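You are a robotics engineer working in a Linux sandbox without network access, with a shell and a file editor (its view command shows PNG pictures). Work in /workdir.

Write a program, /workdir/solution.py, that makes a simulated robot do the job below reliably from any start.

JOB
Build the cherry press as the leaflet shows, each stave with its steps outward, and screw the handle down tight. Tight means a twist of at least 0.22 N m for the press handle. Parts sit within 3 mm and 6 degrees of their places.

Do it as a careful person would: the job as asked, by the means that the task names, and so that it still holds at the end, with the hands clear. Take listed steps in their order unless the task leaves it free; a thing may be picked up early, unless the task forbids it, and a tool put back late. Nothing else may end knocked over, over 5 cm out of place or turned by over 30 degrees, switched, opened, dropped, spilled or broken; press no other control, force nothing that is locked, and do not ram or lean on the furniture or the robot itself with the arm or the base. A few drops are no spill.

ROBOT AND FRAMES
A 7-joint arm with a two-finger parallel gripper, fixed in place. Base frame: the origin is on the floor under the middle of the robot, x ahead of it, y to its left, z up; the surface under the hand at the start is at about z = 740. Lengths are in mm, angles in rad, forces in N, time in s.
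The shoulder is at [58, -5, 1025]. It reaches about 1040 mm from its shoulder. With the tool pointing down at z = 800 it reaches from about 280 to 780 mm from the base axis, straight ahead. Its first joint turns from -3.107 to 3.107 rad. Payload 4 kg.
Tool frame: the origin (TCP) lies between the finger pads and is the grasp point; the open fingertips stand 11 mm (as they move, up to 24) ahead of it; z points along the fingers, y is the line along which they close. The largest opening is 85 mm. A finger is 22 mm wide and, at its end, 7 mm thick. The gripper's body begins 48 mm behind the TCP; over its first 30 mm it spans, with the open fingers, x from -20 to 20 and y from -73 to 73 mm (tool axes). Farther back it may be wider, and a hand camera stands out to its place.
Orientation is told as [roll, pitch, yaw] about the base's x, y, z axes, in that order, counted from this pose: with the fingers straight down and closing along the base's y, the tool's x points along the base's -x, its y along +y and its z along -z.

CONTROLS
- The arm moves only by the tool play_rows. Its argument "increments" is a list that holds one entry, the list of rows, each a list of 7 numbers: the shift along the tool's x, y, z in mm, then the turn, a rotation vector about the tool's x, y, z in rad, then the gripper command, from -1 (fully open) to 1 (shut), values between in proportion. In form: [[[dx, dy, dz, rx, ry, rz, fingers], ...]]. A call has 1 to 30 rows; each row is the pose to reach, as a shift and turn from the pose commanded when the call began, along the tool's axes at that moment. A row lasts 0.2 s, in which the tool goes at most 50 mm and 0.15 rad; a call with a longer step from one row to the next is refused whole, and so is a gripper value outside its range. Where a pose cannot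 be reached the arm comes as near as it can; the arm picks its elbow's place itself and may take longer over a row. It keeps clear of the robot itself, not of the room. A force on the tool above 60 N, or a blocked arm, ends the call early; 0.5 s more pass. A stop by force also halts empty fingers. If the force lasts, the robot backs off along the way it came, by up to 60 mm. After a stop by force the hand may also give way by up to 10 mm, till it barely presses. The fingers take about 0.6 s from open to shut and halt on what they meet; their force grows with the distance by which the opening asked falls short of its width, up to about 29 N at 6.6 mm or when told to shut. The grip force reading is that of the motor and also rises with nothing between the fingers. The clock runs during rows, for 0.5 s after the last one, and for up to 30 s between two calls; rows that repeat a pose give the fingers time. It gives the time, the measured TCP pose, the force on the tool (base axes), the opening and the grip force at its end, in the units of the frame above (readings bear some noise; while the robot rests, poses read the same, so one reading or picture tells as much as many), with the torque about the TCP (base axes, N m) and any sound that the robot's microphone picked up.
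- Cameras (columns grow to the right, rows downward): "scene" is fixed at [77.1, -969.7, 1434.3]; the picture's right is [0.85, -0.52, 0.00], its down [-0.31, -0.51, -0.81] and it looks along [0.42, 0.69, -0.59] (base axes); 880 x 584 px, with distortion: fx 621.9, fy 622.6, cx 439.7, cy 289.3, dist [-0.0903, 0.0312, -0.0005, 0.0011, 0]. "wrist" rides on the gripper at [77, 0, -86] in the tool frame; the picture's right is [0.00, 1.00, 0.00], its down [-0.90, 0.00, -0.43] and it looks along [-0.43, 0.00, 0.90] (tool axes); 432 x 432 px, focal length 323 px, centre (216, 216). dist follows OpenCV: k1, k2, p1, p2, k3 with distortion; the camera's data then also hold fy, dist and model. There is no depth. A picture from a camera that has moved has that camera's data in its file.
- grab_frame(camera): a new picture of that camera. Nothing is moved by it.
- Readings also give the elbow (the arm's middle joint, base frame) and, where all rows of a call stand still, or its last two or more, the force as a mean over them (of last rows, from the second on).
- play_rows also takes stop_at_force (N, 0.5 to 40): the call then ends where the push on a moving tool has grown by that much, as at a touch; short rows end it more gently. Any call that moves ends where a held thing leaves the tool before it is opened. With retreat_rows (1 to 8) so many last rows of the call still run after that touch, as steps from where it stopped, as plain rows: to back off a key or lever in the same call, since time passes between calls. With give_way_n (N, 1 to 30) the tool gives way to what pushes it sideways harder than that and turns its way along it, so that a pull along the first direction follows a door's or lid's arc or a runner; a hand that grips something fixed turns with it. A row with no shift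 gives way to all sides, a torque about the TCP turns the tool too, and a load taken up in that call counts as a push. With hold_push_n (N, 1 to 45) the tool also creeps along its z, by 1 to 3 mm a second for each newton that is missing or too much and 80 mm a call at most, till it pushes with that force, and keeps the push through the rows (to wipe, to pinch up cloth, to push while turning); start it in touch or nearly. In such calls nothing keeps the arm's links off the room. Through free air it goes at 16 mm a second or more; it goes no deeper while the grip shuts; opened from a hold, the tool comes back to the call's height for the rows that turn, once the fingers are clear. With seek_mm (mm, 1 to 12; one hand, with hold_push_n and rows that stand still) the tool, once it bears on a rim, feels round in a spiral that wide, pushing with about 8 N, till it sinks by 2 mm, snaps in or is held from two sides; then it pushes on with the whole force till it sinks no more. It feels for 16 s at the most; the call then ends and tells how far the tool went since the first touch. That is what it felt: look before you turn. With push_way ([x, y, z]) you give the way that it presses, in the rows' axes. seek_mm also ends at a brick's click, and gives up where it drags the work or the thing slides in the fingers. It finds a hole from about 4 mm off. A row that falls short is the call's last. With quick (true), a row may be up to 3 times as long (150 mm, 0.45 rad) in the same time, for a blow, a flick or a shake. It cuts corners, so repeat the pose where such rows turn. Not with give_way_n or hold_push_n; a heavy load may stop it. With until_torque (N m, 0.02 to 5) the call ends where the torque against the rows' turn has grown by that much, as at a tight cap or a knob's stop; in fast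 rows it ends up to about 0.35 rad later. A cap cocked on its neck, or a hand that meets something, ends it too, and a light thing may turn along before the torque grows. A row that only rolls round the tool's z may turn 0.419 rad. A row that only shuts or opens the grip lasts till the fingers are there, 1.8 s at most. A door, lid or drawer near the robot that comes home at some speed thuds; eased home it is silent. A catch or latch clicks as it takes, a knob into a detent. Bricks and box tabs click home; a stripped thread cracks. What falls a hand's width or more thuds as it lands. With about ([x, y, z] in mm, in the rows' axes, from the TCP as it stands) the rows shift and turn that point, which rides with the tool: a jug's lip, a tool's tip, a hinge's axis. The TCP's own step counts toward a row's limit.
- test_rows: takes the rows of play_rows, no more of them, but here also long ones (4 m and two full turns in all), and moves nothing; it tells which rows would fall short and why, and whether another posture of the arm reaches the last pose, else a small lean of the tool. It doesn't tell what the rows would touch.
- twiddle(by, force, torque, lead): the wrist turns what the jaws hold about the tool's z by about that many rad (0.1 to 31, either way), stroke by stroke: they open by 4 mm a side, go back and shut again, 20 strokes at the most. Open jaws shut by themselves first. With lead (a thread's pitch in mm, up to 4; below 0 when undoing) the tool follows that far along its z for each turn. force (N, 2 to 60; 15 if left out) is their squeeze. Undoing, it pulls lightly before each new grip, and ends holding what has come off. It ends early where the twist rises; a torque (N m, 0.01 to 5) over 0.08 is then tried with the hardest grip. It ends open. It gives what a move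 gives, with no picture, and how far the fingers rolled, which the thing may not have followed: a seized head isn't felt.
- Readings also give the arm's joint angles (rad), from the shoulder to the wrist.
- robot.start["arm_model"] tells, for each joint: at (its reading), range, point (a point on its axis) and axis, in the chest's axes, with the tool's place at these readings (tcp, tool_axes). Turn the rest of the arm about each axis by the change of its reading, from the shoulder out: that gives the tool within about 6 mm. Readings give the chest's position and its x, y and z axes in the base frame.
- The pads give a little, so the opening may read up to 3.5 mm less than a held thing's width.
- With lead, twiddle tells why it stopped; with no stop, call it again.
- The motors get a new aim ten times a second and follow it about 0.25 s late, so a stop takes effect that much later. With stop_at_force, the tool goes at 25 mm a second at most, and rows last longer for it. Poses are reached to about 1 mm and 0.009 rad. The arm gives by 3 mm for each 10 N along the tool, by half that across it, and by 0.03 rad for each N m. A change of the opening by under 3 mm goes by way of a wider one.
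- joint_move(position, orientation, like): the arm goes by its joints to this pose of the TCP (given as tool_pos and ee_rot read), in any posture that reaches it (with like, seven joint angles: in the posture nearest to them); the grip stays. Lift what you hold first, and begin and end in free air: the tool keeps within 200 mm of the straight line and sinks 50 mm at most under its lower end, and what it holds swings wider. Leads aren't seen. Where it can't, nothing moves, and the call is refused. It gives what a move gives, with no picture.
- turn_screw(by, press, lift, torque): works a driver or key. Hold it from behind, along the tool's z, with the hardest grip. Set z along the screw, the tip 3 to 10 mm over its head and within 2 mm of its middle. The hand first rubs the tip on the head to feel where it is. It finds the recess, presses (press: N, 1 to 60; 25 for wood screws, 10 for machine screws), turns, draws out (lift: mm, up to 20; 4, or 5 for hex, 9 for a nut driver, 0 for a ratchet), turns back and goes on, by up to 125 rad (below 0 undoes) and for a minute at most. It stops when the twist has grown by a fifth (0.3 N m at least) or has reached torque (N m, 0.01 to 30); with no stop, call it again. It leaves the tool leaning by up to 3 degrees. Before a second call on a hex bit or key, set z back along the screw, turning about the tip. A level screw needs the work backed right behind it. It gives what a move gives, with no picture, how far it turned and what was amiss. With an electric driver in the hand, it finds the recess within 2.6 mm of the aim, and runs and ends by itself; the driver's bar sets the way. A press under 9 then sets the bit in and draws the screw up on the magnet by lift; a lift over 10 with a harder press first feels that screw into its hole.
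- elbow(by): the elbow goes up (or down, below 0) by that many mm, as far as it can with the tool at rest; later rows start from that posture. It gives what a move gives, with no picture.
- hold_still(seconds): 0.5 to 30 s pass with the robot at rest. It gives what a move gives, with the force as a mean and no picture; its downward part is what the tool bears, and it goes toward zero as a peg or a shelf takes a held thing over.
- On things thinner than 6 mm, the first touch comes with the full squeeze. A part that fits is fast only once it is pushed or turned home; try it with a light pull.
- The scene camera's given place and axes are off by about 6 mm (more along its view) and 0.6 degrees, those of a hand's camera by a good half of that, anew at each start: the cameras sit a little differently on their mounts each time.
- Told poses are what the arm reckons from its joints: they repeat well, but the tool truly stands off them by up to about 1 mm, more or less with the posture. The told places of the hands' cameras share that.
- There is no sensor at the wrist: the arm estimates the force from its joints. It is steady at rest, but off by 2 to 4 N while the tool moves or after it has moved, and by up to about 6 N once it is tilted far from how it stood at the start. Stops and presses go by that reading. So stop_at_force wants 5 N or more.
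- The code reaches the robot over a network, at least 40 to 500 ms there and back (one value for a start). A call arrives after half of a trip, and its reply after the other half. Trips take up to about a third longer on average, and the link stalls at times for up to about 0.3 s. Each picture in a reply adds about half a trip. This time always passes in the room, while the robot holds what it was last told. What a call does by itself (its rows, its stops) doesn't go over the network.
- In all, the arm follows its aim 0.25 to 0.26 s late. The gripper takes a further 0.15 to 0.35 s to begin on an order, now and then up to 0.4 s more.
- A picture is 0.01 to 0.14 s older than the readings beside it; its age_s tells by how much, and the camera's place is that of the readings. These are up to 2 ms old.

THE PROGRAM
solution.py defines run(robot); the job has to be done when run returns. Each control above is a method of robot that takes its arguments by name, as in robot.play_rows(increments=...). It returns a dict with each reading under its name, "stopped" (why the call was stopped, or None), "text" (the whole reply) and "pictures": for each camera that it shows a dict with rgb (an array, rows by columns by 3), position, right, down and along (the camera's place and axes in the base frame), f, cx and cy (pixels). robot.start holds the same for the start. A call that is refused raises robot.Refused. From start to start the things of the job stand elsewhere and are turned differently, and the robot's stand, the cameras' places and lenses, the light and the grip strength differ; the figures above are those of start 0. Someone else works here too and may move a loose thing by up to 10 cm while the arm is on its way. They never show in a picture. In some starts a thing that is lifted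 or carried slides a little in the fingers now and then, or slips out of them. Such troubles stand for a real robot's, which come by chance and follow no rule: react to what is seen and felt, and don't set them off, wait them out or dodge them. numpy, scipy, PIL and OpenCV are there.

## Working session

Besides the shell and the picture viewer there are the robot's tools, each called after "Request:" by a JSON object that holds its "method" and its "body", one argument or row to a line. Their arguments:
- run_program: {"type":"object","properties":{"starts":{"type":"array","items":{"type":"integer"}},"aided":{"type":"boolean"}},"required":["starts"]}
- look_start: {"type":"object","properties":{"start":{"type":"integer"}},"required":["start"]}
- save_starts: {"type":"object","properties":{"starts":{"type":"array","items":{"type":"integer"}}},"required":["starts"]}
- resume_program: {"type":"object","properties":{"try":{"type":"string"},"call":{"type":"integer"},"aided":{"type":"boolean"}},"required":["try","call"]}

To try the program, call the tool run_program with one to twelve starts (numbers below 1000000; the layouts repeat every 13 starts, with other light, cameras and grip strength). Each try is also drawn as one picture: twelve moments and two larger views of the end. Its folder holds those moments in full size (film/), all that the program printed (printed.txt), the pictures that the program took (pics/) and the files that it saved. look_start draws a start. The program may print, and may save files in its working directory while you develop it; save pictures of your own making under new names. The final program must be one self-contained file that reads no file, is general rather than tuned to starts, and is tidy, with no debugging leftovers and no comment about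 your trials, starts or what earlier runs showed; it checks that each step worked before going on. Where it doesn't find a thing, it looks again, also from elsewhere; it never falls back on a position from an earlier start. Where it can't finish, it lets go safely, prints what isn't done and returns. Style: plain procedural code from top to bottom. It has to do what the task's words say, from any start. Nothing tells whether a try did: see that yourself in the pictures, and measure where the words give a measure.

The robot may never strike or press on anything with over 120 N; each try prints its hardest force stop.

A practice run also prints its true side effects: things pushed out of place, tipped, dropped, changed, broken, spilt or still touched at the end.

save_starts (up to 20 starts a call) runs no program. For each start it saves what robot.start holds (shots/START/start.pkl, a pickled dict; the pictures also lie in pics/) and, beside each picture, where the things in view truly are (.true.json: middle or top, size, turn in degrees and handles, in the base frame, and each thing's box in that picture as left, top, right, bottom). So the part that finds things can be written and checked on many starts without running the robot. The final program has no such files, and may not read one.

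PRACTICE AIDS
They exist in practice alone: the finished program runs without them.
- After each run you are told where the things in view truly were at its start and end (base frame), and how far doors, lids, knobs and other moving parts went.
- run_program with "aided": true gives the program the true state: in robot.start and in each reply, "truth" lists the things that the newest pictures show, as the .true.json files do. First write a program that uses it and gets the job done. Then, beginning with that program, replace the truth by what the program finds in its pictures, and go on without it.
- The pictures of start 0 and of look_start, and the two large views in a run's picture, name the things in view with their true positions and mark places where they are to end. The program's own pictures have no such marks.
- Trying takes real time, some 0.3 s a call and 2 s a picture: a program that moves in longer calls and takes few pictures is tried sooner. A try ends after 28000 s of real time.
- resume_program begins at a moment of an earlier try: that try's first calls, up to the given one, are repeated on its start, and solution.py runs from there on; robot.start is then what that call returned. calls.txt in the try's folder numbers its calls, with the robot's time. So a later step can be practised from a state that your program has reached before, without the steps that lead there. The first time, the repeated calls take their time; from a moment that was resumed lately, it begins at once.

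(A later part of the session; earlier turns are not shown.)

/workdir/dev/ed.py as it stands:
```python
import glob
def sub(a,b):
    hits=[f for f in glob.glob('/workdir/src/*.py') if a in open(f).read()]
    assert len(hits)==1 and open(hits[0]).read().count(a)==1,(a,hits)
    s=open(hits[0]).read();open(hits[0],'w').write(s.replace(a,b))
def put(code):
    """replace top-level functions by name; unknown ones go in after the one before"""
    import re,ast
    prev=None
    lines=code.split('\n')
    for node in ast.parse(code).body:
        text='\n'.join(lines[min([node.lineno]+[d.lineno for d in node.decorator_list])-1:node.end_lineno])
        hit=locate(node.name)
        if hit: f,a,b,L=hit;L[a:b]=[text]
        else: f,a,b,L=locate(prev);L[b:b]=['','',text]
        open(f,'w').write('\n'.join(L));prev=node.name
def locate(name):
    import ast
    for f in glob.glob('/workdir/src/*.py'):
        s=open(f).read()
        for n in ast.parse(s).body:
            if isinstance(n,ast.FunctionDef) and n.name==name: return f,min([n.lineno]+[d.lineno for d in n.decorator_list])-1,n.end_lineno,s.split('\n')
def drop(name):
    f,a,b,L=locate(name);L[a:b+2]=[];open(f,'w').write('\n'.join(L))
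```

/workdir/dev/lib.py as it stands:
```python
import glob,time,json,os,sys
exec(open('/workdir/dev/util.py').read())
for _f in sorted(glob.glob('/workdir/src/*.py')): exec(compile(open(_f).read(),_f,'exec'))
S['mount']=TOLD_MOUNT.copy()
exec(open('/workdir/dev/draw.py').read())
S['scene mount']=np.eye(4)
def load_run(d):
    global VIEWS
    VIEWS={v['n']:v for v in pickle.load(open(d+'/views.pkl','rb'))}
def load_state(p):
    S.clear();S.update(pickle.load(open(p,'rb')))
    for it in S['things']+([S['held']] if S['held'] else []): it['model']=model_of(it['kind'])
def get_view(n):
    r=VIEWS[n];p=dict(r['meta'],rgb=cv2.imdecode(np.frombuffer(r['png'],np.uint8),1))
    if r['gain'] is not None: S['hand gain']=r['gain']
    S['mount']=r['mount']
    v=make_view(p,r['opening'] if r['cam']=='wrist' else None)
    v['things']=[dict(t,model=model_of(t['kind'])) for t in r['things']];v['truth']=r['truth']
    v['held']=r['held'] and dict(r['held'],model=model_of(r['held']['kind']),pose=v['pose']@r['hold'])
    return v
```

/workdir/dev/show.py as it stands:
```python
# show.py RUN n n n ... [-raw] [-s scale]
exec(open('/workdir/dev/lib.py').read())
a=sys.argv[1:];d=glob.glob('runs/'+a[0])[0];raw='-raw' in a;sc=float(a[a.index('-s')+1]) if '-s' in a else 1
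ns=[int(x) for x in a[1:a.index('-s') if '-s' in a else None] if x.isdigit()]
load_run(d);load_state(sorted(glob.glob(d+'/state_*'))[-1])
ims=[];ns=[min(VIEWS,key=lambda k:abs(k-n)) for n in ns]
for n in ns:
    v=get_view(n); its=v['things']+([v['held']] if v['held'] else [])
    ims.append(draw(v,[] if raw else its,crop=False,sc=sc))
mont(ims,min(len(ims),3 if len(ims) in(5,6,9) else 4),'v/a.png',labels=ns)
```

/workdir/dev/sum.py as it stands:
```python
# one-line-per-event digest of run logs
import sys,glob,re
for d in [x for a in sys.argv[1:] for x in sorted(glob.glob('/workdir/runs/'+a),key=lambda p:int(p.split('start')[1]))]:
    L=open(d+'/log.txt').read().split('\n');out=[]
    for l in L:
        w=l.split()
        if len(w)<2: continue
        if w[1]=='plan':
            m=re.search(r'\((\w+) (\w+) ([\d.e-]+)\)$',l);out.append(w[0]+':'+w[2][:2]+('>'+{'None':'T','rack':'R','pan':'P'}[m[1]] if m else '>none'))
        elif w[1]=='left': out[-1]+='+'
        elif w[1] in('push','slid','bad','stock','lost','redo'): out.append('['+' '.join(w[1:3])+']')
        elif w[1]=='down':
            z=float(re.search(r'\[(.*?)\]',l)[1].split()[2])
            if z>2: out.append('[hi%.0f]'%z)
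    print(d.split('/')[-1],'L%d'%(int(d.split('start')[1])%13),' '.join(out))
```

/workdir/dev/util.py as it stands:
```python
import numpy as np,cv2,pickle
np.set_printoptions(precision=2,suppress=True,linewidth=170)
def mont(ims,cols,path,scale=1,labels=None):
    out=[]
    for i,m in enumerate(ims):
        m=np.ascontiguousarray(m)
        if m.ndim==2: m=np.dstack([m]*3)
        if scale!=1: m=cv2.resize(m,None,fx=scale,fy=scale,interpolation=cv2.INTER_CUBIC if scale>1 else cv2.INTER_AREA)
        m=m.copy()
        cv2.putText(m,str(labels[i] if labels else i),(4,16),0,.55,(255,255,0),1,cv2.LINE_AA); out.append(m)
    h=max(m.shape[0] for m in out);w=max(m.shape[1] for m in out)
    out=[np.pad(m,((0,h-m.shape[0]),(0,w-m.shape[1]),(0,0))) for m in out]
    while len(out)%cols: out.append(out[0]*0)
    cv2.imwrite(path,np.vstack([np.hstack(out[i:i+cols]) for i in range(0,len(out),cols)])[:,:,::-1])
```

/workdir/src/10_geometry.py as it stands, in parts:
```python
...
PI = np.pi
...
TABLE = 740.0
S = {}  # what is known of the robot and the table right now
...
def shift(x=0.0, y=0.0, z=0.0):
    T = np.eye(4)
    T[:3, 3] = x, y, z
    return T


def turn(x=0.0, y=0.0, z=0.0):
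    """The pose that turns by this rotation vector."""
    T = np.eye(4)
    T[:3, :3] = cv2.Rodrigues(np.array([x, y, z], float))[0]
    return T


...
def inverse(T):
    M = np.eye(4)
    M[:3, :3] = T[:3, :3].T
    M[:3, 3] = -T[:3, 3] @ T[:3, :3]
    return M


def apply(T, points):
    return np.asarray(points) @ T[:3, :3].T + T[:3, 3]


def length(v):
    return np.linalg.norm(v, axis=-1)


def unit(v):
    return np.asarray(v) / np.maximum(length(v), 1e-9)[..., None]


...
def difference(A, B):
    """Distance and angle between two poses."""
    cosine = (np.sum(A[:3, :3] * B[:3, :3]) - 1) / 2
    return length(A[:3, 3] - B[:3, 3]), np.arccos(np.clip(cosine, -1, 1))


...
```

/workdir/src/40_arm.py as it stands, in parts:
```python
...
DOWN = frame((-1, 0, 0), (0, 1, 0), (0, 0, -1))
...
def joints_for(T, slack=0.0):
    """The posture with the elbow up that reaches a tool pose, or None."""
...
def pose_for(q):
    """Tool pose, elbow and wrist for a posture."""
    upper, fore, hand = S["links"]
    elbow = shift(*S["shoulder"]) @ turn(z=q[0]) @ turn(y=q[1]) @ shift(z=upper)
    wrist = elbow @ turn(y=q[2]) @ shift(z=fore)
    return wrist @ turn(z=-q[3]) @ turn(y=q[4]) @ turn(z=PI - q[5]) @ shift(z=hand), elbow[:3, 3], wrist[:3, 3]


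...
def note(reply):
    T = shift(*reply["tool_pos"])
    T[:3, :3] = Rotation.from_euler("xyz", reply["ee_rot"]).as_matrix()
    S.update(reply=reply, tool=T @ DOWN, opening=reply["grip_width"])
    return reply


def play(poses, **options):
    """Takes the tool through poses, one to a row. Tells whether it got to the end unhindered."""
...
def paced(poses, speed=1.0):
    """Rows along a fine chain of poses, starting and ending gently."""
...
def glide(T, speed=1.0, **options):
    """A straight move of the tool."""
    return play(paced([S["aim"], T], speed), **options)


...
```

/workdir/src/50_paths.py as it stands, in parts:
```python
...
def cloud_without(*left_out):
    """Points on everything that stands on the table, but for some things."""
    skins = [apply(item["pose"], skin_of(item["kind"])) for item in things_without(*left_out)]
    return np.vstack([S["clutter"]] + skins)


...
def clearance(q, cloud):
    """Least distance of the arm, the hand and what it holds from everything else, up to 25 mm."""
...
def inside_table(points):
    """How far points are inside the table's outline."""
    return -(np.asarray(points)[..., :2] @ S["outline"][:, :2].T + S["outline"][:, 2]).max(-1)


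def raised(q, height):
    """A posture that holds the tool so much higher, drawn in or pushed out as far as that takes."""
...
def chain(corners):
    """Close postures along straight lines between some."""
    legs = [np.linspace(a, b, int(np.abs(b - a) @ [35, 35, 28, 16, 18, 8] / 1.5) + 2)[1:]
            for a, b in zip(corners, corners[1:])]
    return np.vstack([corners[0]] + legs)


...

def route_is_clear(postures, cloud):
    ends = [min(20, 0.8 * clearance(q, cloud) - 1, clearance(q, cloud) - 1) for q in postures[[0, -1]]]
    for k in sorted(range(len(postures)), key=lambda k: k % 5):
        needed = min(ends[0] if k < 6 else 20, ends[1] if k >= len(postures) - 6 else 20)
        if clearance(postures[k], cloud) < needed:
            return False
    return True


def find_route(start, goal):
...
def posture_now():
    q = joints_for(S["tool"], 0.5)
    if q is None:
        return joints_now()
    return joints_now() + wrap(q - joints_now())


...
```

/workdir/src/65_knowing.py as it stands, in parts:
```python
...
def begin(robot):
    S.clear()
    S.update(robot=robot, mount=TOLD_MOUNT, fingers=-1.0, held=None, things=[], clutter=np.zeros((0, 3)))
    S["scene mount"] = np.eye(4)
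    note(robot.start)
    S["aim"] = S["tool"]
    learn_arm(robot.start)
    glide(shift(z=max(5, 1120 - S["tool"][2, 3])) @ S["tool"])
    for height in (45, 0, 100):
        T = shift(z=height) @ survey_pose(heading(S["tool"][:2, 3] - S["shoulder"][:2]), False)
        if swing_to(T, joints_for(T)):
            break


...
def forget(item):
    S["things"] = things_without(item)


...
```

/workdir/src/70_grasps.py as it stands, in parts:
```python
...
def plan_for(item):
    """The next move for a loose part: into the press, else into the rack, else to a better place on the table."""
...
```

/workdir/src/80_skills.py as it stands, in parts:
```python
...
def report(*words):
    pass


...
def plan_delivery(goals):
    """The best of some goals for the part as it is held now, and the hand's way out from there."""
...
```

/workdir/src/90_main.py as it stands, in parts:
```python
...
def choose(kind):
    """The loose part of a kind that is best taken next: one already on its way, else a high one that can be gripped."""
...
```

```bash
cd /workdir && ls runs/014_start0 | head -40; awk '$1>=200 && $1<=275' runs/014_start0/log.txt | cut -c1-200 | head -50
```

```text
calls.pkl
calls.txt
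film
film.png
log.txt
pics
printed.txt
solution.py
state_0046.pkl
state_0067.pkl
state_0082.pkl
state_0102.pkl
state_0117.pkl
state_0137.pkl
state_0154.pkl
state_0173.pkl
state_0194.pkl
state_0211.pkl
state_0230.pkl
state_0246.pkl
state_0264.pkl
state_0282.pkl
state_0301.pkl
state_0321.pkl
state_0335.pkl
state_0356.pkl
state_0371.pkl
state_0390.pkl
state_0411.pkl
state_0427.pkl
state_0449.pkl
state_0471.pkl
state_0489.pkl
state_0509.pkl
state_0525.pkl
state_0545.pkl
state_0564.pkl
state_0593.pkl
state_0612.pkl
state_0630.pkl
200 hold 0.662 [-0.5  0.1  0.6] [0.2 0.7 0. ] 9.9
204 hold 0.527 [ 0.6  0.1 -0.2] [0.  0.6 0. ] 9.9
204 fixture 0.776 [0.2 0.1 0.3] [0.  0.1 0. ]
206 down [ 0.2 -0.1 -0.5] [-3.5, 0.1, 7.0]
207 hold 0.53 [ 0.7 -0.  -0.8] [-0.2 -1.5 -0.1] 9.9
211 left stave e0.49 at[ 581. -118.  843.] d[-0.3  1.2 -2.1] tilt 2/0 [-0.1  0.3 -1.6] [ 0.  -1.6  1. ]
211 == checkpoint clock 424 real 600 cpu 65
215 plan stave e0.91 at[664. 248. 749.] d[-0.8  1.  -0. ] tilt 90/90 (rack width 2.41)
217 pregrasp 0.91 0.952 [-0.1 -0.2  0. ]
221 hold 0.921 [ 0.3 -0.   0.6] [-0.   0.9  0.1] 34
224 hold 0.731 [-0.2  0.   0.7] [-0.  -0.5  0.1] 34
224 fixture 0.935 [0.1 0.4 0.2] [-0.1  0.2  0.5]
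226 down [-0.2 -0.2 -0.4] [-3.7, -0.5, 6.2]
227 hold 0.752 [0.  0.  0.2] [-0.  -0.9  0.1] 34
230 == checkpoint clock 459 real 637 cpu 67
230 plan stave e0.75 at[704. 144. 800.] d[0.  1.  0.5] tilt 0/0 (pan top 0.618)
233 pregrasp 0.634 0.837 [ 0.3  0.3 -0. ]
237 hold 0.669 [-0.1 -0.1  0.9] [ 0.1  1.7 -0.2] 9.9
240 hold 0.751 [ 0.   0.  -0.1] [-0.1 -0.8 -0.1] 9.9
242 down [ 0.3  0.  -1.5] [-1.5, 0.8, 4.6]
243 hold 0.735 [ 0.9  0.1 -3. ] [-0.2 -0.7 -0.1] 9.9
246 == checkpoint clock 508 real 708 cpu 83
250 plan stave e0.87 at[610. 360. 757.] d[-0.1  0.7 -0. ] tilt 90/90 (pan top 1.49)
252 pregrasp 0.761 0.854 [ 0.2 -0.6  0. ]
256 hold 0.775 [-0.4  0.2  1. ] [-0.4  0.8 -0. ] 9.9
258 hold 0.765 [ 0.1  0.2 -0.2] [-0.2 -0.1 -0. ] 9.9
260 down [ 0.2  0.5 -1.2] [-2.5, 0.7, 3.8]
261 hold 0.737 [ 0.7  0.1 -2.1] [-0.3 -0.4 -0. ] 9.9
264 == checkpoint clock 533 real 732 cpu 85
268 plan stave e0.85 at[610. 360. 757.] d[0.3 0.3 0. ] tilt 90/90 (pan top 1.49)
270 pregrasp 0.723 0.859 [-0.  -0.5 -0. ]
274 hold 0.775 [-0.5  0.1  0.9] [-0.3  0.8 -0.1] 9.9
```

```bash
cd /workdir && cat > /tmp/a.py <<'E'
exec(open('/workdir/dev/lib.py').read())
np.set_printoptions(precision=2,suppress=True)
load_state('runs/014_start0/state_0230.pkl');load_run('runs/014_start0')
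item=choose('stave');plan=plan_for(item)
g=plan['grasp']
v=get_view(237)
forget(item);S.update({'held':item,'way':g['way'],'in hand':VIEWS[240]['hold'],'tool':v['pose'],'aim':v['pose'],'opening':9.9})
S['reply']['joint angles']=np.insert(joints_for(v['pose']),2,0)
t,l=plan_delivery(plan['goals']);print(t and t['pose'],l)
T=shift(z=t['drop']+25)@t['pose']@inverse(S['in hand'])
q=joints_for(T,.05);cloud=cloud_without()
print(q,clearance(q,cloud))
P=chain([raised(q,110),q]);print([round(float(clearance(p,cloud)),1) for p in P])
print(find_route(posture_now(),q) is None)
E
python3 /tmp/a.py
```

```text
[[   0.74   -0.67    0.    545.73]
 [   0.67    0.74    0.   -139.37]
 [   0.      0.      1.    791.  ]
 [   0.      0.      0.      1.  ]] {'opening': 24, 'way': array([0.17, 0.15, 0.97]), 'cost': 0}
[-0.06  0.78  1.14  0.33  1.55  0.73] 4.9181557
[25.0, 25.0, 18.5, 12.1, 5.8, 3.3, 3.3, 3.5, 3.8, 4.3, 4.9]
True
```

```bash
cd /workdir && python3 dev/sum.py "014_*" | cut -c1-700; for i in 0 1 2 3 4 5 6 7 8 9 10 11; do echo -n "$i: "; grep -c slipped runs/014_start$i/printed.txt; done | tr '\n' ' '; grep -h '!' runs/014_*/log.txt | cut -d' ' -f4- | cut -c1-150 | sed 's/[0-9.]\+/N/g' | sort | uniq -c
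```

```text
014_start0 L0 [stock 17] 51:st>R 67:st>P+ 87:st>R 102:st>P+ 121:st>R 137:st>P+ 158:st>T 177:st>R 194:st>P+ 215:st>R 230:st>P 250:st>P 268:st>P 286:st>T 305:st>R 321:st>P 341:st>R 356:st>P+ 375:st>T 394:st>R 411:st>P 432:st>P 453:st>R 471:st>P+ 494:st>R 509:st>P 529:st>R [slid 0.126] 549:st>P 597:st>P 616:st>P 634:st>R 652:st>P 670:st>P 689:st>R 696:st>P 714:st>R 749:st>P
014_start1 L1 [stock 16] 42:st>none [push (0.303] 54:st>R 62:st>R 79:st>P+ 99:st>R 115:st>P+ 134:st>T 153:st>T 172:st>T 190:st>T 208:st>none [push (0.467] 220:st>T 239:st>R 247:st>none [push (3.58] 258:st>T 276:st>T 294:st>T 312:st>T 330:st>T 348:st>none [push (12.8]
014_start2 L2 [stock 17] 47:st>R 55:st>none [push (-1.28] 67:st>R 83:st>P+ 103:st>R 119:st>P+ 139:st>T 157:st>R 172:st>P+ 193:st>T 211:st>R 229:st>P+ 253:st>T 271:st>R 290:st>P 312:st>P 331:st>P 350:st>R [slid 0.411] 368:st>P 390:st>P 410:st>P 428:st>R 448:st>T 467:st>R 484:st>P 506:st>P
014_start3 L3 [stock 17] 51:st>T 69:st>R 77:st>R 92:st>P 98:st>P+ 120:st>R 136:st>P+ 156:st>R 173:st>P 187:st>T 197:st>R 212:st>P+ 234:st>T 254:st>R 271:st>P+ 291:st>R 309:st>R 323:st>none [push (0.455] 337:st>T 356:st>R 372:st>P+ 392:st>T 411:st>R 428:st>P 447:st>P 465:st>P 483:st>P 502:st>T 521:st>R 535:st>P 554:st>P 573:st>P 586:st>R 601:st>P 623:st>P
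014_start4 L4 [stock 17] 53:st>R 69:st>P 79:st>T 97:st>R 132:st>P+ 154:st>R 170:st>P+ 191:st>T 198:st>T 217:st>R 234:st>P+ 253:st>T 271:st>R 288:st>P+ 307:st>R 318:st>T 337:st>R [hi9] 358:st>P+ 377:st>R 393:st>P 412:st>P 430:st>R 447:st>P 467:st>P 486:st>P 505:st>P 524:st>P 542:st>P 561:st>P 580:st>P 598:st>P
014_start5 L5 [stock 17] 49:st>R 65:st>P+ 87:st>R 96:st>T 115:st>R 132:st>P+ 151:st>T 170:st>R 187:st>P+ 210:st>R 226:st>P+ 246:st>T 265:st>R 276:st>R 291:st>P 312:st>R 329:st>P 350:st>P 370:st>P 390:st>P 409:st>P 427:st>R 437:st>none [push (-0.00283] 450:st>R 458:st>P
014_start6 L6 [stock 17] 49:st>T 67:st>R 82:st>P+ 102:st>R 119:st>P+ 143:st>T 161:st>R 179:st>P+ 198:st>T 216:st>R 232:st>P [slid 0.611] [hi3]+ 253:st>R 269:st>P 291:st>P 311:st>P 330:st>R 345:st>P [hi3] 365:st>R 379:st>P 390:st>R 407:st>P 428:st>P 446:st>P 465:st>T 484:st>R [hi26] [hi10]
014_start7 L7 [stock 17] 49:st>R 65:st>P+ 85:st>R 101:st>P+ 121:st>R 136:st>P+ 157:st>R 174:st>P+ 196:st>R 213:st>P+ 232:st>R 248:st>P 267:st>P 285:st>P 303:st>P+ 324:st>T 342:st>R 359:st>P 378:st>P 397:st>T 416:st>R 432:st>P 451:st>P 469:st>P 488:st>P 508:st>P 528:st>P 547:st>P 566:st>P
014_start8 L8 [stock 17] 49:st>R 64:st>P+ 84:st>R 100:st>P+ 121:st>T 142:st>R 158:st>P+ 177:st>T 196:st>R 212:st>P+ 234:st>R 250:st>P+ 271:st>R 286:st>P 306:st>P 326:st>P 345:st>R 362:st>P 382:st>P 400:st>P 419:st>R 436:st>P 458:st>P 478:st>P 498:st>P 517:st>P
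014_start9 L9 [stock 17] 48:st>T 67:st>R 83:st>P+ 103:st>T 123:st>R 139:st>P+ 161:st>R 169:st>R 184:st>P+ 204:st>T 224:st>R 241:st>P+ 260:st>R 274:st>P 294:st>P 312:st>P 331:st>R 348:st>P 369:st>P 387:st>P 405:st>P 413:st>P 424:st>R 440:st>P 446:st>P 465:st>P
014_start10 L10 [stock 17] 44:st>T 63:st>R 79:st>P+ 99:st>R 116:st>P+ 136:st>T 158:st>R 176:st>P 189:st>R 205:st>P [hi18] [slid 0.152] 226:st>T 245:st>R 262:st>P [slid 0.281] [slid 0.377] 288:st>P+ 309:st>T 329:st>T 333:st>T 338:st>T 352:st>none [push None] 356:st>T 369:st>none [push (18.1] 380:st>none [push (8.84] 391:st>none [push (8.26] 403:st>T 410:st>none [push (5.12] 422:st>none [push (6.34]
014_start11 L11 [stock 17] 52:st>T 71:st>R [slid 0.463] 96:st>P+ 118:st>none [push (-1.33] 129:st>R 146:st>P+ 167:st>T 187:st>R 203:st>P+ 227:st>R 244:st>P+ 268:st>R 285:st>P+ 304:st>T 322:st>R 338:st>P 360:st>P 378:st>P 397:st>R [hi11] [hi11] [hi11] [hi11] [hi11] [hi11] [hi11] 461:st>P 480:st>none [push (0.47] 491:st>R [hi10] [hi10] [hi10] [hi10] [hi10] [hi10] [hi10] 554:st>R [hi11] 592:st>R [hi11] [hi11] [hi11] [hi11] [hi11] [hi11] [hi11] 656:st>P 674:st>R [hi11] [hi10] [hi11] [hi11] [hi10] [hi11] [hi11] 738:st>R
0: 0 1: 0 2: 1 3: 2 4: 0 5: 1 6: 1 7: 0 8: 0 9: 0 10: 2 11: 0       1 ! joint_move the arm was blocked (hand on something outside); the commanded pose is now the measured one 
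      2 ! play_rows stopped in row N: the force on the tool changed by as much as was asked; the commanded pose now lies on the row's line, as far along as t
     57 ! play_rows stopped in row N: the force on the tool changed by as much as was asked; the commanded pose now lies on the row's line, as far along as th
      6 ! play_rows stopped in row N: the held thing left the tool; the commanded pose is now the measured one 
```

```bash
cd /workdir && grep -n 'joint_move' runs/014_*/log.txt | cut -c1-120; cat > dev/moves.py <<'E'
# moves.py RUNGLOB : truth changes of things far from being handled
import sys,glob,pickle,numpy as np
np.set_printoptions(precision=0,suppress=True)
for d in [x for a in sys.argv[1:] for x in sorted(glob.glob('/workdir/runs/'+a),key=lambda p:int(p.split('start')[1]))]:
    C=pickle.load(open(d+'/calls.pkl','rb'));last={};out=[]
    for n,name,kw,r in C:
        t=r.get('truth')
        if not t: continue
        t=t['things'] if isinstance(t,dict) else t
        for x in t:
            if x['name'] in('oak stave','spacer block'): continue
            c=np.array(x['centre'],float);k=x['name']
            if k in last and np.linalg.norm(c-last[k][0])>2.5: out.append('%d-%d:%s%s'%(last[k][1],n,k.split()[-1] if 'hoop' not in k else k,c-last[k][0]))
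            last[k]=(c,n)
    print(d.split('/')[-1],' '.join(out))
E
python3 dev/moves.py "014_*"; python3 - <<'E'
import pickle
C=pickle.load(open('/workdir/runs/014_start0/calls.pkl','rb'))
for c in C[228:234]: print(c[0],c[1],list(c[3].keys()) if c[0]<231 else '', len(c[3].get('truth') or []))
t=C[232][3]['truth'];print(t if not isinstance(t,dict) else t['things'][:3]) if 0 else print(str(t)[:900])
E
```

```text
runs/014_start2/log.txt:4:49   ! joint_move the arm was blocked (hand on something outside); the commanded pose is now t
014_start0 
014_start1 
014_start2 
014_start3 
014_start4 155-156:pan[-5.  1.  0.]
014_start5 
014_start6 
014_start7 
014_start8 
014_start9 
014_start10 
014_start11 
229 play_rows ['stopped', 'text', 'clock', 'tool_pos', 'ee_rot', 'force', 'mean force', 'moment', 'grip_width', 'finger_force', 'joint angles', 'elbow', "joints allow a turn about the tool's z of", 'chest position', 'chest axes', 'truth'] 16
230 play_rows ['stopped', 'text', 'clock', 'tool_pos', 'ee_rot', 'force', 'moment', 'grip_width', 'finger_force', 'joint angles', 'elbow', "joints allow a turn about the tool's z of", 'chest position', 'chest axes', 'truth'] 16
231 play_rows  16
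232 play_rows  16
233 grab_frame  16
234 play_rows  16
[{'name': 'cherry press pan', 'centre': [592.0, -177.0, 844.0], 'size': [188.0, 216.0, 208.0], 'yaw': 87.0, 'tilt': 0, 'foot_top_z': [740.0, 948.0]}, {'name': 'oak stave', 'centre': [455.0, 108.0, 747.0], 'size': [34.0, 18.0, 107.0], 'yaw': 153.0, 'tilt': 95, 'foot_top_z': [733.0, 761.0]}, {'name': 'oak stave', 'centre': [581.0, -119.0, 845.0], 'size': [34.0, 18.0, 107.0], 'yaw': -3.0, 'tilt': 0, 'foot_top_z': [791.0, 898.0]}, {'name': 'oak stave', 'centre': [783.0, 82.0, 749.0], 'size': [34.0, 18.0, 107.0], 'yaw': 43.0, 'tilt': 90, 'foot_top_z': [740.0, 758.0]}, {'name': 'oak stave', 'centre': [575.0, -233.0, 845.0], 'size': [34.0, 18.0, 107.0], 'yaw': 177.0, 'tilt': 0, 'foot_top_z': [791.0, 898.0]}, {'name': 'oak stave', 'centre': [521.0, -172.0, 845.0], 'size': [34.0, 18.0, 107.0], 'yaw': 87.0, 'tilt': 0, 'foot_top_z': [791.0, 898.0]}, {'name': 'oak stave', 'centre': [704.0, 143.0, 80
```

```bash
cd /workdir && head -12 runs/014_start2/log.txt | cut -c1-220; python3 - <<'E'
import pickle,numpy as np
C=pickle.load(open('/workdir/runs/014_start2/calls.pkl','rb'))
for c in C[45:51]: print(c[0],c[1],c[2] if c[1]!='play_rows' else len(c[2]['increments'][0]),[c[3].get(k) for k in('tool_pos','ee_rot','joint angles','force','grip_width')])
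print(C[48][3]['text'][:300])
E
python3 dev/show.py 014_start2 45 47 53 55
```

```text
42 stock 17 0.61
42 == checkpoint clock 106 real 174 cpu 36
47 plan stave e0.82 at[121. 498. 759.] d[ 0.4  0.6 -0.8] tilt 75/75 (rack width 2.07)
49   ! joint_move the arm was blocked (hand on something outside); the commanded pose is now the measured one 
50 pregrasp 0.0329 0.588 [0.4 1.1 0. ]
50 == checkpoint clock 130 real 205 cpu 37
55 plan stave e0.85 at[ 33. 475. 749.] d[-0.5 -0.1 -0. ] tilt 90/90 None
55 push (-1.28 [0.5 0.9 0. ] 70)
62 == checkpoint clock 159 real 250 cpu 42
67 plan stave e0.93 at[ 60. 677. 749.] d[-0.2  0.1 -0.1] tilt 90/90 (rack width 2.68)
70 pregrasp 0.889 0.688 [-0.1  0.3  0. ]
74 hold 0.931 [ 0.  -0.1 -0.2] [ 0.1  0.3 -0.2] 34
46 play_rows 14 [[102.1, 517.0, 874.3], [-0.227, -0.045, 0.485], [1.618, 0.777, 0.086, 1.288, 0.093, 1.258, 2.035], [0.6, 1.5, -1.0], 85.3]
47 grab_frame {'camera': 'wrist'} [None, None, None, None, None]
48 play_rows 29 [[115.4, 489.1, 811.6], [0.009, 0.557, -2.192], [2.115, 0.686, 0.606, 2.161, -0.272, -0.031, -0.483], [3.8, 2.1, 0.4], 54.0]
49 joint_move {'position': [115.28669438533416, 489.34431291057973, 811.2334251333795], 'orientation': [0.008556418462909665, 0.5579931746371658, -2.1920691662019767], 'like': [1.6882015786268378, 0.6218430161378646, 0.0, 2.14517079415234, 1.7012344873740697, 0.3743417803817547, -2.3709413380978153]} [[80.2, 465.6, 781.4], [0.023, 0.393, -2.176], [1.951, 0.672, 0.339, 2.105, 0.562, 0.136, -1.299], [-0.6, 0.3, 13.4], 56.5]
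50 grab_frame {'camera': 'wrist'} [None, None, None, None, None]
51 play_rows 7 [[4.7, 436.9, 847.7], [0.152, 0.576, -2.025], [1.66, 0.62, -0.572, 2.138, 1.388, 0.902, -2.211], [2.6, 2.1, 1.2], 54.4]
clock: 130.0
tool_pos: [80.2, 465.6, 781.4]
ee_rot: [0.023, 0.393, -2.176]
force: [-0.6, 0.3, 13.4]
moment: [-0.12, 0.42, 0.17]
grip_width: 56.5
finger_force: 3.9
joint angles: [1.951, 0.672, 0.339, 2.105, 0.562, 0.136, -1.299]
elbow: [-32.9, 246.9, 1353.0]
the forearm leant on something, up to 50 N
```

View /workdir/v/a.png

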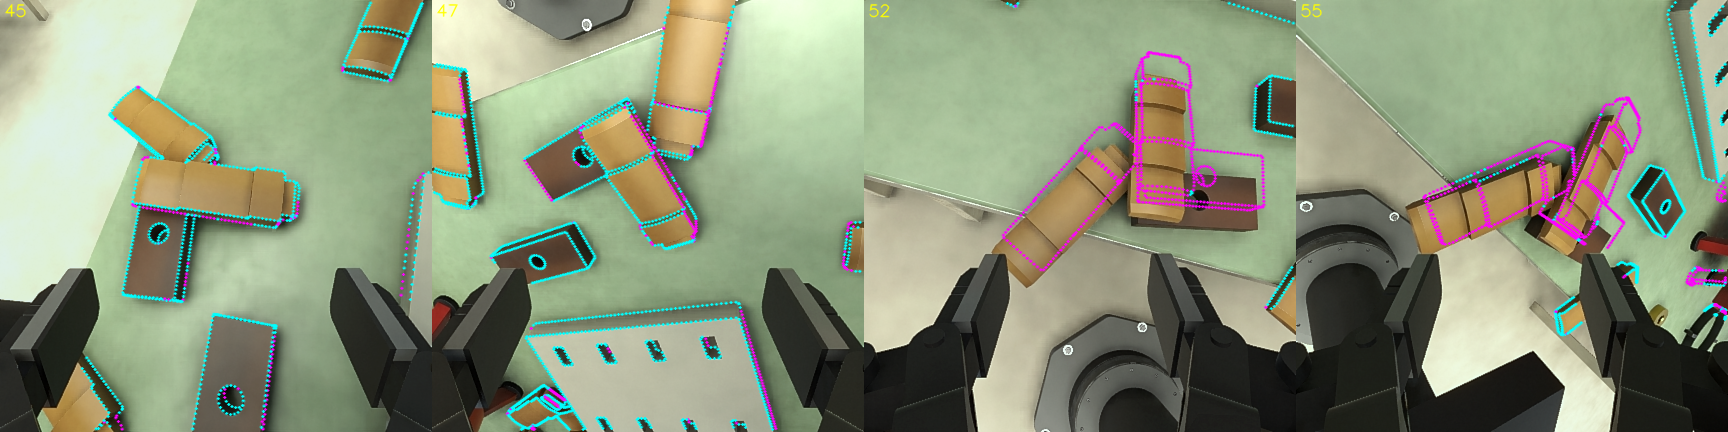

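```bash
cd /workdir && cat > /tmp/a.py <<'E'
exec(open('/workdir/dev/lib.py').read())
np.set_printoptions(precision=2,suppress=True,linewidth=150)
allq=[]
for i in range(12):
    d='runs/014_start%d'%i
    load_state(sorted(glob.glob(d+'/state_*'))[0])
    C=pickle.load(open(d+'/calls.pkl','rb'));prev=None
    for n,name,kw,r in C:
        if 'joint angles' not in r: continue
        q=np.array(r['joint angles'])
        if n>3: allq.append(q)
        if name=='joint_move' and n>5: print(i,n,prev,'->',np.array(kw['like']),np.round(kw['position']),'dt',round(r['clock']-pc,1))
        prev=q;pc=r['clock']
        ex=[l for l in r['text'].split('\n') if ':' not in l]
        if ex and name!='joint_move': print(i,n,ex[0][:100])
allq=np.array(allq);print(np.percentile(allq,[0,1,10,50,90,99,100],axis=0))
E
python3 /tmp/a.py | head -60
```

```text
0 6 [-0.35 -0.1   0.62  1.94  0.1   0.87 -0.09] -> [-1.02 -0.07  0.    1.92 -0.01  0.87  0.01] [ 269. -341. 1075.] dt 2.5
0 23 [-0.17 -0.06 -0.47  1.91 -0.05  0.87  0.06] -> [ 0.34 -0.07  0.    1.92  0.01  0.87 -0.  ] [ 437.  133. 1075.] dt 2.2
0 36 [-0.23  0.7   0.43  1.12 -0.37  1.44 -0.93] -> [-0.44  0.69  0.    1.11 -0.1   1.4  -1.12] [ 577. -211.  971.] dt 1.9
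0 39 [-0.09  0.49  0.43  1.51 -0.28  1.1  -2.56] -> [-0.37  0.47  0.    1.49 -0.05  1.07 -2.75] [ 543. -174.  971.] dt 1.8
0 43 [-0.84  0.43 -0.93  1.93  0.87  0.76  1.05] -> [-0.14  0.27  0.    1.96  0.33  0.56  1.53] [ 524. -121.  956.] dt 3.1
0 48 [-0.47  0.89 -0.35  1.64 -0.49  1.1   2.04] -> [-0.25  0.85  0.    1.65 -0.72  1.23  2.24] [488.  88. 839.] dt 1.6
0 60 [ 0.03  0.94  0.44  1.44 -1.03  1.34 -0.7 ] -> [-0.21  0.91  0.    1.43 -0.74  1.13 -0.88] [597.  79. 822.] dt 1.9
0 86 [ 0.52  1.12  0.35  0.81  0.28  1.07 -0.42] -> [ 0.41  1.11  0.    0.8   0.63  1.14 -0.57] [788. 133. 851.] dt 1.8
0 89 [-0.26  1.1  -0.58  1.12  0.39  0.54  0.35] -> [-0.    1.02  0.    1.14 -0.54  0.56  0.96] [821.  81. 811.] dt 3.4
0 123 [-0.66  0.89 -0.56  1.66 -0.09  0.95  2.09] -> [-0.32  0.8   0.    1.67 -0.54  1.06  2.49] [492.   2. 811.] dt 2.2
0 130 [0.77 1.12 0.61 1.29 0.44 1.25 1.03] -> [0.48 1.06 0.   1.28 0.9  1.48 0.73] [601.   7. 857.] dt 2.3
0 146 [-0.14  0.47  0.57  1.81 -0.82  0.68 -2.  ] -> [-0.54  0.44  0.    1.79 -0.41  0.54 -2.34] [ 563. -228.  937.] dt 2.3
0 160 [-0.33  1.16 -0.56  0.77  0.49  1.14  0.23] -> [-0.16  1.1   0.    0.79 -0.08  1.1   0.46] [777. -96. 812.] dt 2.5
0 180 [ 0.41  1.34  0.86  0.66 -0.14  1.35 -1.65] -> [ 0.19  1.27  0.    0.64  0.69  1.43 -1.94] [746. -67. 809.] dt 3.2
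0 187 [-0.59  1.08 -0.74  1.41 -0.27  1.   -1.23] -> [-0.22  0.93  0.    1.43 -0.9   1.27 -0.8 ] [595. 120. 859.] dt 2.7
0 203 [ 0.15  0.4   0.61  1.92 -0.72  0.56 -2.27] -> [-0.3   0.37  0.    1.9  -0.24  0.45 -2.7 ] [ 569. -122.  937.] dt 2.4
0 223 [-0.4   1.25 -0.68  0.87 -0.25  1.27 -1.33] -> [-0.17  1.15  0.    0.89 -0.87  1.44 -1.07] [704. 126. 859.] dt 2.6
0 239 [-0.35  1.33 -0.76  1.4  -0.59  0.71  2.14] -> [ 0.05  1.16  0.    1.41 -1.35  1.17  2.52] [614. 303. 791.] dt 3.0
0 288 [ 0.27  0.65  0.85  2.11 -0.75  0.73  1.03] -> [-0.32  0.52  0.    2.08  0.    0.54  0.27] [ 411. -116.  810.] dt 3.0
0 307 [-1.54  0.92 -0.79  2.03 -0.74  0.02  1.84] -> [-1.01  0.73  0.    2.05 -1.64  0.58  2.55] [ 468. -331.  809.] dt 3.3
0 383 [-0.02  1.27  0.37  0.49 -0.18  1.48 -1.93] -> [-0.09  1.26  0.    0.48  0.17  1.47 -2.03] [ 740. -114.  792.] dt 1.8
0 397 [-0.64  1.18 -0.72  0.94  0.26  1.06  1.27] -> [-0.38  1.06  0.    0.96 -0.49  1.1   1.65] [ 731. -130.  812.] dt 3.0
0 404 [0.81 1.25 0.45 0.98 0.53 1.59 0.94] -> [0.64 1.22 0.   0.97 0.87 1.74 0.76] [596. 107. 855.] dt 1.9
0 431 [-0.2   1.16 -0.38  0.99 -0.38  1.46  2.19] -> [-0.05  1.13  0.    1.   -0.68  1.55  2.35] [592. 167. 831.] dt 1.6
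0 457 [-0.17  1.18  0.75  2.31 -1.51  1.73 -2.86] -> [-0.72  1.    0.    2.29 -1.42  1.02 -2.93] [417.  35. 787.] dt 2.8
0 474 [-0.24  0.85 -0.91  1.5   1.1   0.85  2.17] -> [0.26 0.65 0.   1.53 0.16 0.54 2.81] [687. 139. 901.] dt 3.3
0 481 [0.17 0.51 0.36 1.69 0.2  0.63 2.28] -> [-0.07  0.5   0.    1.68  0.5   0.69  2.03] [ 611. -133.  938.] dt 1.8
0 493 [-0.14  1.16 -0.36  0.87 -0.42  1.19  1.12] -> [-0.01  1.13  0.    0.87 -0.75  1.28  1.26] [719. 194. 841.] dt 1.6
0 518 [ 1.38  1.46  1.02  1.08 -0.01  1.29 -1.9 ] -> [ 0.99  1.27  0.    1.05  0.93  1.55 -2.43] [548. 288. 792.] dt 3.4
0 532 [-0.39  1.45 -1.42  1.4   0.96  0.87  0.78] -> [ 0.17  0.94  0.    1.43 -0.95  0.89  2.08] [614. 293. 811.] dt 6.1
0 540 [ 0.96  0.86  0.96  1.98  0.73 -0.46  1.84] -> [0.34 0.66 0.   1.96 2.53 0.41 0.38] [690. 147. 888.] dt 8.6
0 551 [ 1.28  1.22  0.52  1.22  0.5   1.24 -2.2 ] -> [ 1.03  1.18  0.    1.2   0.93  1.45 -2.45] [527. 301. 804.] dt 2.0
0 571 [-1.27 -0.07 -0.38  1.91 -0.05  0.87  0.06] -> [-0.85 -0.07  0.    1.92  0.    0.87 -0.  ] [ 324. -301. 1075.] dt 2.0
0 588 [ 0.01 -0.07 -0.45  1.91 -0.06  0.87  0.07] -> [ 0.51 -0.07  0.    1.92 -0.    0.87  0.01] [ 409.  195. 1075.] dt 2.1
0 599 [ 1.5   1.26  0.74  1.32  0.44  0.88 -2.  ] -> [ 1.13  1.15  0.    1.3   1.16  1.23 -2.39] [540. 396. 804.] dt 2.9
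0 688 [ 0.1   1.04 -0.42  0.86  0.15  1.03 -2.44] -> [ 0.25  1.    0.    0.88 -0.28  1.04 -2.23] [743. 254. 863.] dt 2.1
0 691 [ 1.31  1.53  1.35  1.71  0.77 -0.46 -2.18] -> [ 0.63  1.02  0.    1.68  2.26  0.73 -2.75] [727. 287. 804.] dt 6.2
0 716 [-0.3   1.15 -0.99  1.42  0.89  0.57  0.2 ] -> [ 0.17  0.89  0.    1.45 -0.83  0.55  1.46] [699. 233. 811.] dt 5.6
0 723 [0.8  1.1  0.64 1.35 0.43 1.18 1.02] -> [0.47 1.03 0.   1.33 0.92 1.43 0.7 ] [600.   2. 857.] dt 2.4
0 738 [-0.2   1.14 -0.7   1.2   0.07  1.11  1.85] -> [ 0.12  1.02  0.    1.22 -0.58  1.22  2.27] [576. 220. 793.] dt 2.6
0 752 [ 1.69  1.66  1.54  1.4  -0.72  0.91 -1.18] -> [ 1.09  1.12  0.    1.37  1.2   1.19 -2.43] [555. 368. 804.] dt 6.3
1 32 [-0.14  0.5  -0.47  1.67  0.54  0.68  1.56] -> [0.18 0.45 0.   1.68 0.15 0.61 1.87] [627.  77. 955.] dt 2.0
1 37 [ 0.23  0.49  0.59  1.82 -1.02  0.77 -1.65] -> [-0.18  0.45  0.    1.81 -0.67  0.57 -1.93] [615.   5. 940.] dt 2.2
1 45 [ 0.11  1.01 -0.66  1.18  0.61  1.14  1.13] -> [0.41 0.91 0.   1.2  0.   1.03 1.51] [611. 239. 813.] dt 2.6
1 56 [-0.1   0.92 -0.68  1.84 -1.06 -0.01  2.11] -> [ 0.33  0.78  0.    1.86 -1.69  0.46  2.5 ] [579. 322. 812.] dt 2.6
1 61 [ 0.88  0.93  0.43  1.16 -0.41  0.71  2.26] -> [0.68 0.91 0.   1.16 0.13 0.68 1.92] [644. 439. 851.] dt 2.4
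1 64 [ 1.28  1.29  1.02  1.   -0.43  0.81 -0.99] -> [ 0.92  1.12  0.    0.98  0.84  0.91 -1.65] [649. 467. 809.] dt 4.4
1 72 [-0.06  1.15 -0.66  1.13 -0.4   0.8  -1.5 ] -> [ 0.22  1.05  0.    1.14 -1.07  1.05 -1.17] [665. 376. 859.] dt 2.9
1 101 [ 1.36  1.18  0.91  1.25 -0.21  1.33 -1.96] -> [ 0.95  1.02  0.    1.23  0.52  1.41 -2.5 ] [459. 298. 809.] dt 3.1
1 108 [-0.04  1.14 -0.62  1.11 -0.43  0.83 -1.48] -> [ 0.22  1.05  0.    1.13 -1.06  1.05 -1.17] [666. 375. 859.] dt 2.7
1 136 [ 1.09  1.45  0.74  0.44  0.14  1.11 -1.44] -> [ 0.96  1.42  0.    0.42  0.92  1.19 -1.61] [697. 509. 806.] dt 2.9
1 155 [ 0.83  1.24 -0.42  0.52  0.56  1.33 -1.06] -> [ 0.92  1.22  0.    0.53  0.15  1.29 -0.95] [541. 561. 812.] dt 2.1
1 211 [ 0.05  0.93 -0.52  1.31  0.48  1.03  1.23] -> [ 0.32  0.86  0.    1.32 -0.    0.96  1.56] [608. 180. 813.] dt 2.2
1 222 [ 1.01  1.22  0.38  0.55 -0.23  1.28 -0.84] -> [ 0.92  1.21  0.    0.54  0.15  1.28 -0.95] [540. 561. 812.] dt 2.0
1 241 [-0.27  1.12 -1.08  1.92 -1.09 -0.45 -0.81] -> [ 0.38  0.76  0.    1.95 -2.04  0.42 -0.3 ] [570. 325. 814.] dt 3.6
1 246 [0.76 0.69 0.38 1.61 0.05 0.54 0.58] -> [0.53 0.68 0.   1.6  0.5  0.6  0.21] [620. 233. 869.] dt 2.0
2 26 [ 1.15 -0.07 -0.51  1.91 -0.06  0.87  0.07] -> [ 1.7  -0.07  0.    1.92  0.    0.87 -0.01] [   9.  397. 1075.] dt 2.0
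2 35 [ 1.13  0.56  0.72  1.46 -0.44  1.19 -2.44] -> [ 0.69  0.49  0.    1.44 -0.04  1.11 -2.77] [456. 342. 976.] dt 2.6
2 39 [ 0.26  0.45 -0.93  1.89  0.89  0.81  1.02] -> [0.94 0.29 0.   1.92 0.35 0.59 1.49] [395. 356. 959.] dt 3.1
2 44 [ 0.64  0.97 -0.41  1.44 -0.44  1.16  1.89] -> [ 0.87  0.91  0.    1.45 -0.74  1.3   2.11] [201. 477. 843.] dt 1.7Traceback (most recent call last):
  File "/tmp/a.py", line 12, in <module>
    if name=='joint_move' and n>5: print(i,n,prev,'->',np.array(kw['like']),np.round(kw['position']),'dt',round(r['clock']-pc,1))
                                   ~~~~~^^^^^^^^^^^^^^^^^^^^^^^^^^^^^^^^^^^^^^^^^^^^^^^^^^^^^^^^^^^^^^^^^^^^^^^^^^^^^^^^^^^^^^^^^
BrokenPipeError: [Errno 32] Broken pipe
```

```bash
cd /workdir
cat > dev/moves.py <<'E'
# moves.py RUNGLOB : things that moved while not gripped
import sys,glob,pickle,numpy as np
from scipy.optimize import linear_sum_assignment as lsa
np.set_printoptions(precision=0,suppress=True)
for d in [x for a in sys.argv[1:] for x in sorted(glob.glob('/workdir/runs/'+a),key=lambda p:int(p.split('start')[1]))]:
    C=[c for c in pickle.load(open(d+'/calls.pkl','rb')) if 'tool_pos' in c[3] and c[3].get('truth')];out=[]
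    for (n0,_,_,r0),(n,name,kw,r) in zip(C,C[1:]):
        A,B=r0['truth'],r['truth']
        M=np.array([[np.linalg.norm(np.subtract(a['centre'],b['centre']))**.5+99*(a['name']!=b['name']) for b in B] for a in A])
        grip=r0['finger_force']>15 and r0['grip_width']>2
        h=min(range(len(A)),key=lambda i:np.linalg.norm(np.subtract(A[i]['centre'],r0['tool_pos']))-70*('hoop' in A[i]['name'] and r0['grip_width']<8.5)+99*('pan' in A[i]['name'])) if grip else -1
        for i,j in zip(*lsa(M)):
            if 2<M[i,j]<99 and (i!=h or r['grip_width']<2):
                out.append('%d%s:%s%s%s'%(n,name[0],A[i]['name'].split()[-1],'DROP' if i==h else '',str(np.subtract(B[j]['centre'],A[i]['centre'])).replace('.','').replace('  ',' ')))
    print(d.split('/')[-1],' '.join(out))
E
python3 dev/moves.py "014_*" | cut -c1-900
```

```text
014_start0 335p:stave[ 3 -55 -45] 691j:stave[-43 -25 -8] 752j:stave[ 4 -3 0] 752j:stave[ -2 -55  0] 752j:block[ 3 42 0] 764p:block[-4 -3 0]
014_start1 47p:stave[ 7 -4 0] 56j:stave[-6 1 -1] 213p:stave[3 3 0] 241j:stave[-14 -16 -11] 241j:stave[ 4 -12  0] 251p:stave[9 0 0] 352p:stave[-42 -7  0]
014_start2 49j:stave[-15 -7  0] 49j:stave[-18 -12  5] 49j:block[-17 -10  0] 51p:stave[ 4 -1 0] 51p:stave[ 5 0 -5] 51p:block[ 4 -1 0] 59p:stave[ 6 50 0] 399j:stave[-15 -18  0] 439p:staveDROP[-55 65 -87] 509j:stave[ -3 -16  0] 509j:stave[-66 -51  0]
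014_start3 182p:staveDROP[ 53 -241 -99] 327p:stave[-13 -5 -1]
014_start4 70p:stave[ 64 25 -33] 156j:pan[-5 1 0] 156j:stave[-5 1 0] 192p:stave[ 36 -46  0] 348p:stave[-5 0 18] 350p:stave[ 8  2 -18]
014_start5 325p:stave[-4 -3 -1] 443p:stave[ 20 -31 -1] 453j:stave[-13 14  0] 461j:stave[ -1 26 -10]
014_start6 395p:stave[3 3 2] 397p:stave[-3 -3 -2] 493p:stave[ 6 -6 1] 494p:stave[ 33 -30 -36] 503p:stave[ 9 -6 0] 510p:stave[ 2 -4 0]
014_start7 
014_start8 520j:stave[14 1 -8]
014_start9 162p:stave[-73 61  0] 408j:stave[-41 17  0] 416j:stave[ 12 -14  0]
014_start10 184p:staveDROP[-29 60 -81] 198j:stave[-18 12 -9] 221p:staveDROP[-74 33 -54] 373p:stave[-7 15 0] 384p:stave[-20 -2  0] 395p:stave[ 2 -6 0] 395p:stave[20 3 0] 415p:stave[-40 51  0] 426p:stave[-5 23 0]
014_start11 122p:stave[-50 19 -5] 484p:stave[-37 -53  0] 740j:stave[ 5 -3 0]
```

```bash
cd /workdir && cat > /tmp/e.py <<'E'
exec(open('/workdir/dev/ed.py').read())
put('''
def route_cost(corners):
    """Short routes are best, and those that carry a part low, over the table and not over the press."""
    postures = chain(corners)
    cost = len(postures) + 3.0 * len(corners)
    if S["held"]:
        places = np.array([apply(pose_for(q)[0] @ S["in hand"], S["held"]["model"]["middle"]) for q in postures[::3]])
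        cost += 20 * np.sum(inside_table(places) < 40) + np.sum(places[:, 2] - TABLE) / 150
        cost += 8 * np.sum(length(places[:, :2] - S["pan"]["pose"][:2, 3]) < 120)
    return cost


def free_air(T, cloud):
    """The nearest pose with room all round to which a straight move leads from T, getting no closer to anything."""
    def room_at(P, slack):
        q = joints_for(P, slack)
        return -999 if q is None else clearance(q, cloud)
    first, up, back = room_at(T, 0.5), np.array([0, 0, 1.0]), -T[:3, 2]
    if first > 23:
        return T
    sides = [up + share * turn(z=k * PI / 4)[:3, 0] for share in (0.5, 1.5) for k in range(8)]
    best = np.inf, None
    for way in map(unit, [up, up + back, back] + sides):
        cost = 0
        for far in range(8, 180, 8):
            room = room_at(shift(*far * way) @ T, 0.1)
            cost += 32 - room
            if room < min(0.7 * first, first - 1.5) or cost > best[0]:
                break
            if room > 23:
                best = cost, shift(*far * way) @ T
                break
    return best[1]


def find_route(start, goal, cloud):
    """Postures between which the arm can go straight, from one to another in free air."""
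    heights = (0, 50, 110, 190, 290)
    ups = [[raised(start, h)] if h else [] for h in heights]
    downs = [[raised(goal, h)] if h else [] for h in heights]
    routes = [[start, *up, *down, goal] for up in ups for down in downs]
    if S["held"]:
        for up, down in zip(ups[:4], downs[:4]):
            a, b = (up or [start])[0], (down or [goal])[0]
            for outward, height in ((0, 0), (90, 0), (-90, 0), (0, 60)):
                half = pose_for((a + b) / 2)[0]
                half[:3, 3] = (pose_for(a)[0][:3, 3] + pose_for(b)[0][:3, 3]) / 2
                middle = joints_for(shift(*outward * unit(half[:2, 3]), height) @ half)
                if middle is not None:
                    routes.append([start, *up, middle, *down, goal])
    for corners in sorted(routes, key=route_cost):
        postures = chain(corners)
        if all(clearance(q, cloud) > 18 for k in range(5) for q in postures[k::5]):
            return corners
    return None


def swing_to(q):
    """Goes straight to a posture by the joints. Tells whether it got there, or None if that is refused."""
    T = pose_for(q)[0]
    angles = Rotation.from_matrix((T @ DOWN)[:3, :3]).as_euler("xyz")
    try:
        note(S["robot"].joint_move(position=T[:3, 3].tolist(), orientation=angles.tolist(),
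                                   like=np.insert(q, 2, 0).tolist()))
    except S["robot"].Refused as why:
        report("refused", str(why)[:200])
        return None
    arrived = not S["reply"]["stopped"] and difference(S["tool"], T)[0] < 3
    S["aim"] = T if arrived else S["tool"]
    return arrived


def go_leg(a, b):
    """Goes from one posture to another. Long legs go by the joints, because rows would let the elbow wander."""
    first, half, last = (pose_for(q)[0][:3, 3] for q in (a, (a + b) / 2, b))
    if length(half - (first + last) / 2) > 150 or half[2] < min(first[2], last[2]) - 25:
        return go_leg(a, (a + b) / 2) and go_leg((a + b) / 2, b)
    arrived = swing_to(b) if np.abs(b - a)[[0, 3, 5]].max() > 0.3 else None
    if arrived is None:
        arrived = play(paced([S["aim"]] + [pose_for(q)[0] for q in chain([a, b])[1:]], 0.8))
    return arrived


def travel(T):
    """Takes the tool to a pose by a clear route. Tells whether it got there."""
    cloud = cloud_without()
    out, entry = free_air(S["aim"], cloud), free_air(T, cloud)
    if out is None:
        report("no way out")
        out = shift(z=60) @ S["aim"] @ shift(z=-40)
    start, goal = joints_for(out, 0.5), None if entry is None else joints_for(entry, 0.1)
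    corners = None if start is None or goal is None else find_route(start, goal, cloud)
    if corners is None:
        report("no route", start is None, goal is None)
        return False
    if out is not S["aim"] and not glide(out, 0.45):
        return False
    if abs(S["reply"]["joint angles"][2]) > 0.25:
        report("elbow", np.array(S["reply"]["joint angles"]) * 10, S["reply"]["clock"], S["tool"][:3, 3])
        note(S["robot"].elbow(by=200))
        report("elbow", np.array(S["reply"]["joint angles"]) * 10, S["reply"]["clock"], S["tool"][:3, 3])
    return all(go_leg(a, b) for a, b in zip(corners, corners[1:])) and (entry is T or glide(T, 0.45))
''')
drop('route_is_clear')
sub("        if swing_to(T, joints_for(T)):","        if swing_to(joints_for(T)):")
E
python3 /tmp/e.py; awk '$1>=397 && $1<=425' runs/014_start11/log.txt | cut -c1-150; python3 dev/show.py 014_start11 403 406 409 414 -s 1.2
```

```text
397 plan stave e0.93 at[104. 564. 749.] d[ 0.8  0.1 -0.1] tilt 90/90 (rack width 2.41)
399 pregrasp 0.932 0.937 [-0.1 -0.1 -0. ]
403 hold 0.934 [ 0.2 -0.1  0.7] [ 0.1  0.6 -0.2] 34
407 hold 0.699 [ 0.3 -0.1  0.4] [ 0.1 -0.8 -0.1] 34
407 fixture 0.525 [ 5.1  0.7 -0.4] [-0.1 -0.1 -2.6]
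409   ! play_rows stopped in row 7: the force on the tool changed by as much as was asked; the commanded pose now lies on the row's line, as far along
409 down [ 0.6 -0.1 10.9] [1.6, 1.4, 1.7]
410 hold 0.742 [-0.1 -0.  -0. ] [ 0.1  0.4 -0.1] 34
413 hold 0.714 [-0. -0. -0.] [ 0.1  0.  -0.1] 34
413 fixture 0.508 [ 5.3  0.9 -0.4] [-0.1 -0.1 -2.7]
415   ! play_rows stopped in row 6: the force on the tool changed by as much as was asked; the commanded pose now lies on the row's line, as far along
415 down [-0.4  0.4 10.7] [1.6, -0.7, 1.6]
416 hold 0.73 [-0.1 -0.   0. ] [ 0.1  0.5 -0.1] 34
419 hold 0.713 [ 0.1 -0.  -0.1] [ 0.  -0.4 -0.1] 34
419 fixture 0.519 [ 4.8  0.5 -0.4] [-0.1 -0.1 -2.6]
421   ! play_rows stopped in row 7: the force on the tool changed by as much as was asked; the commanded pose now lies on the row's line, as far along
421 down [ 0.1  0.1 10.8] [-0.9, -0.5, 3.0]
422 hold 0.769 [-0. -0. -0.] [ 0.   0.3 -0. ] 34
425 hold 0.702 [ 0.1 -0.  -0.1] [ 0.   0.6 -0. ] 34
425 fixture 0.522 [ 5.2  0.8 -0.4] [-0.1 -0.1 -2.7]
```

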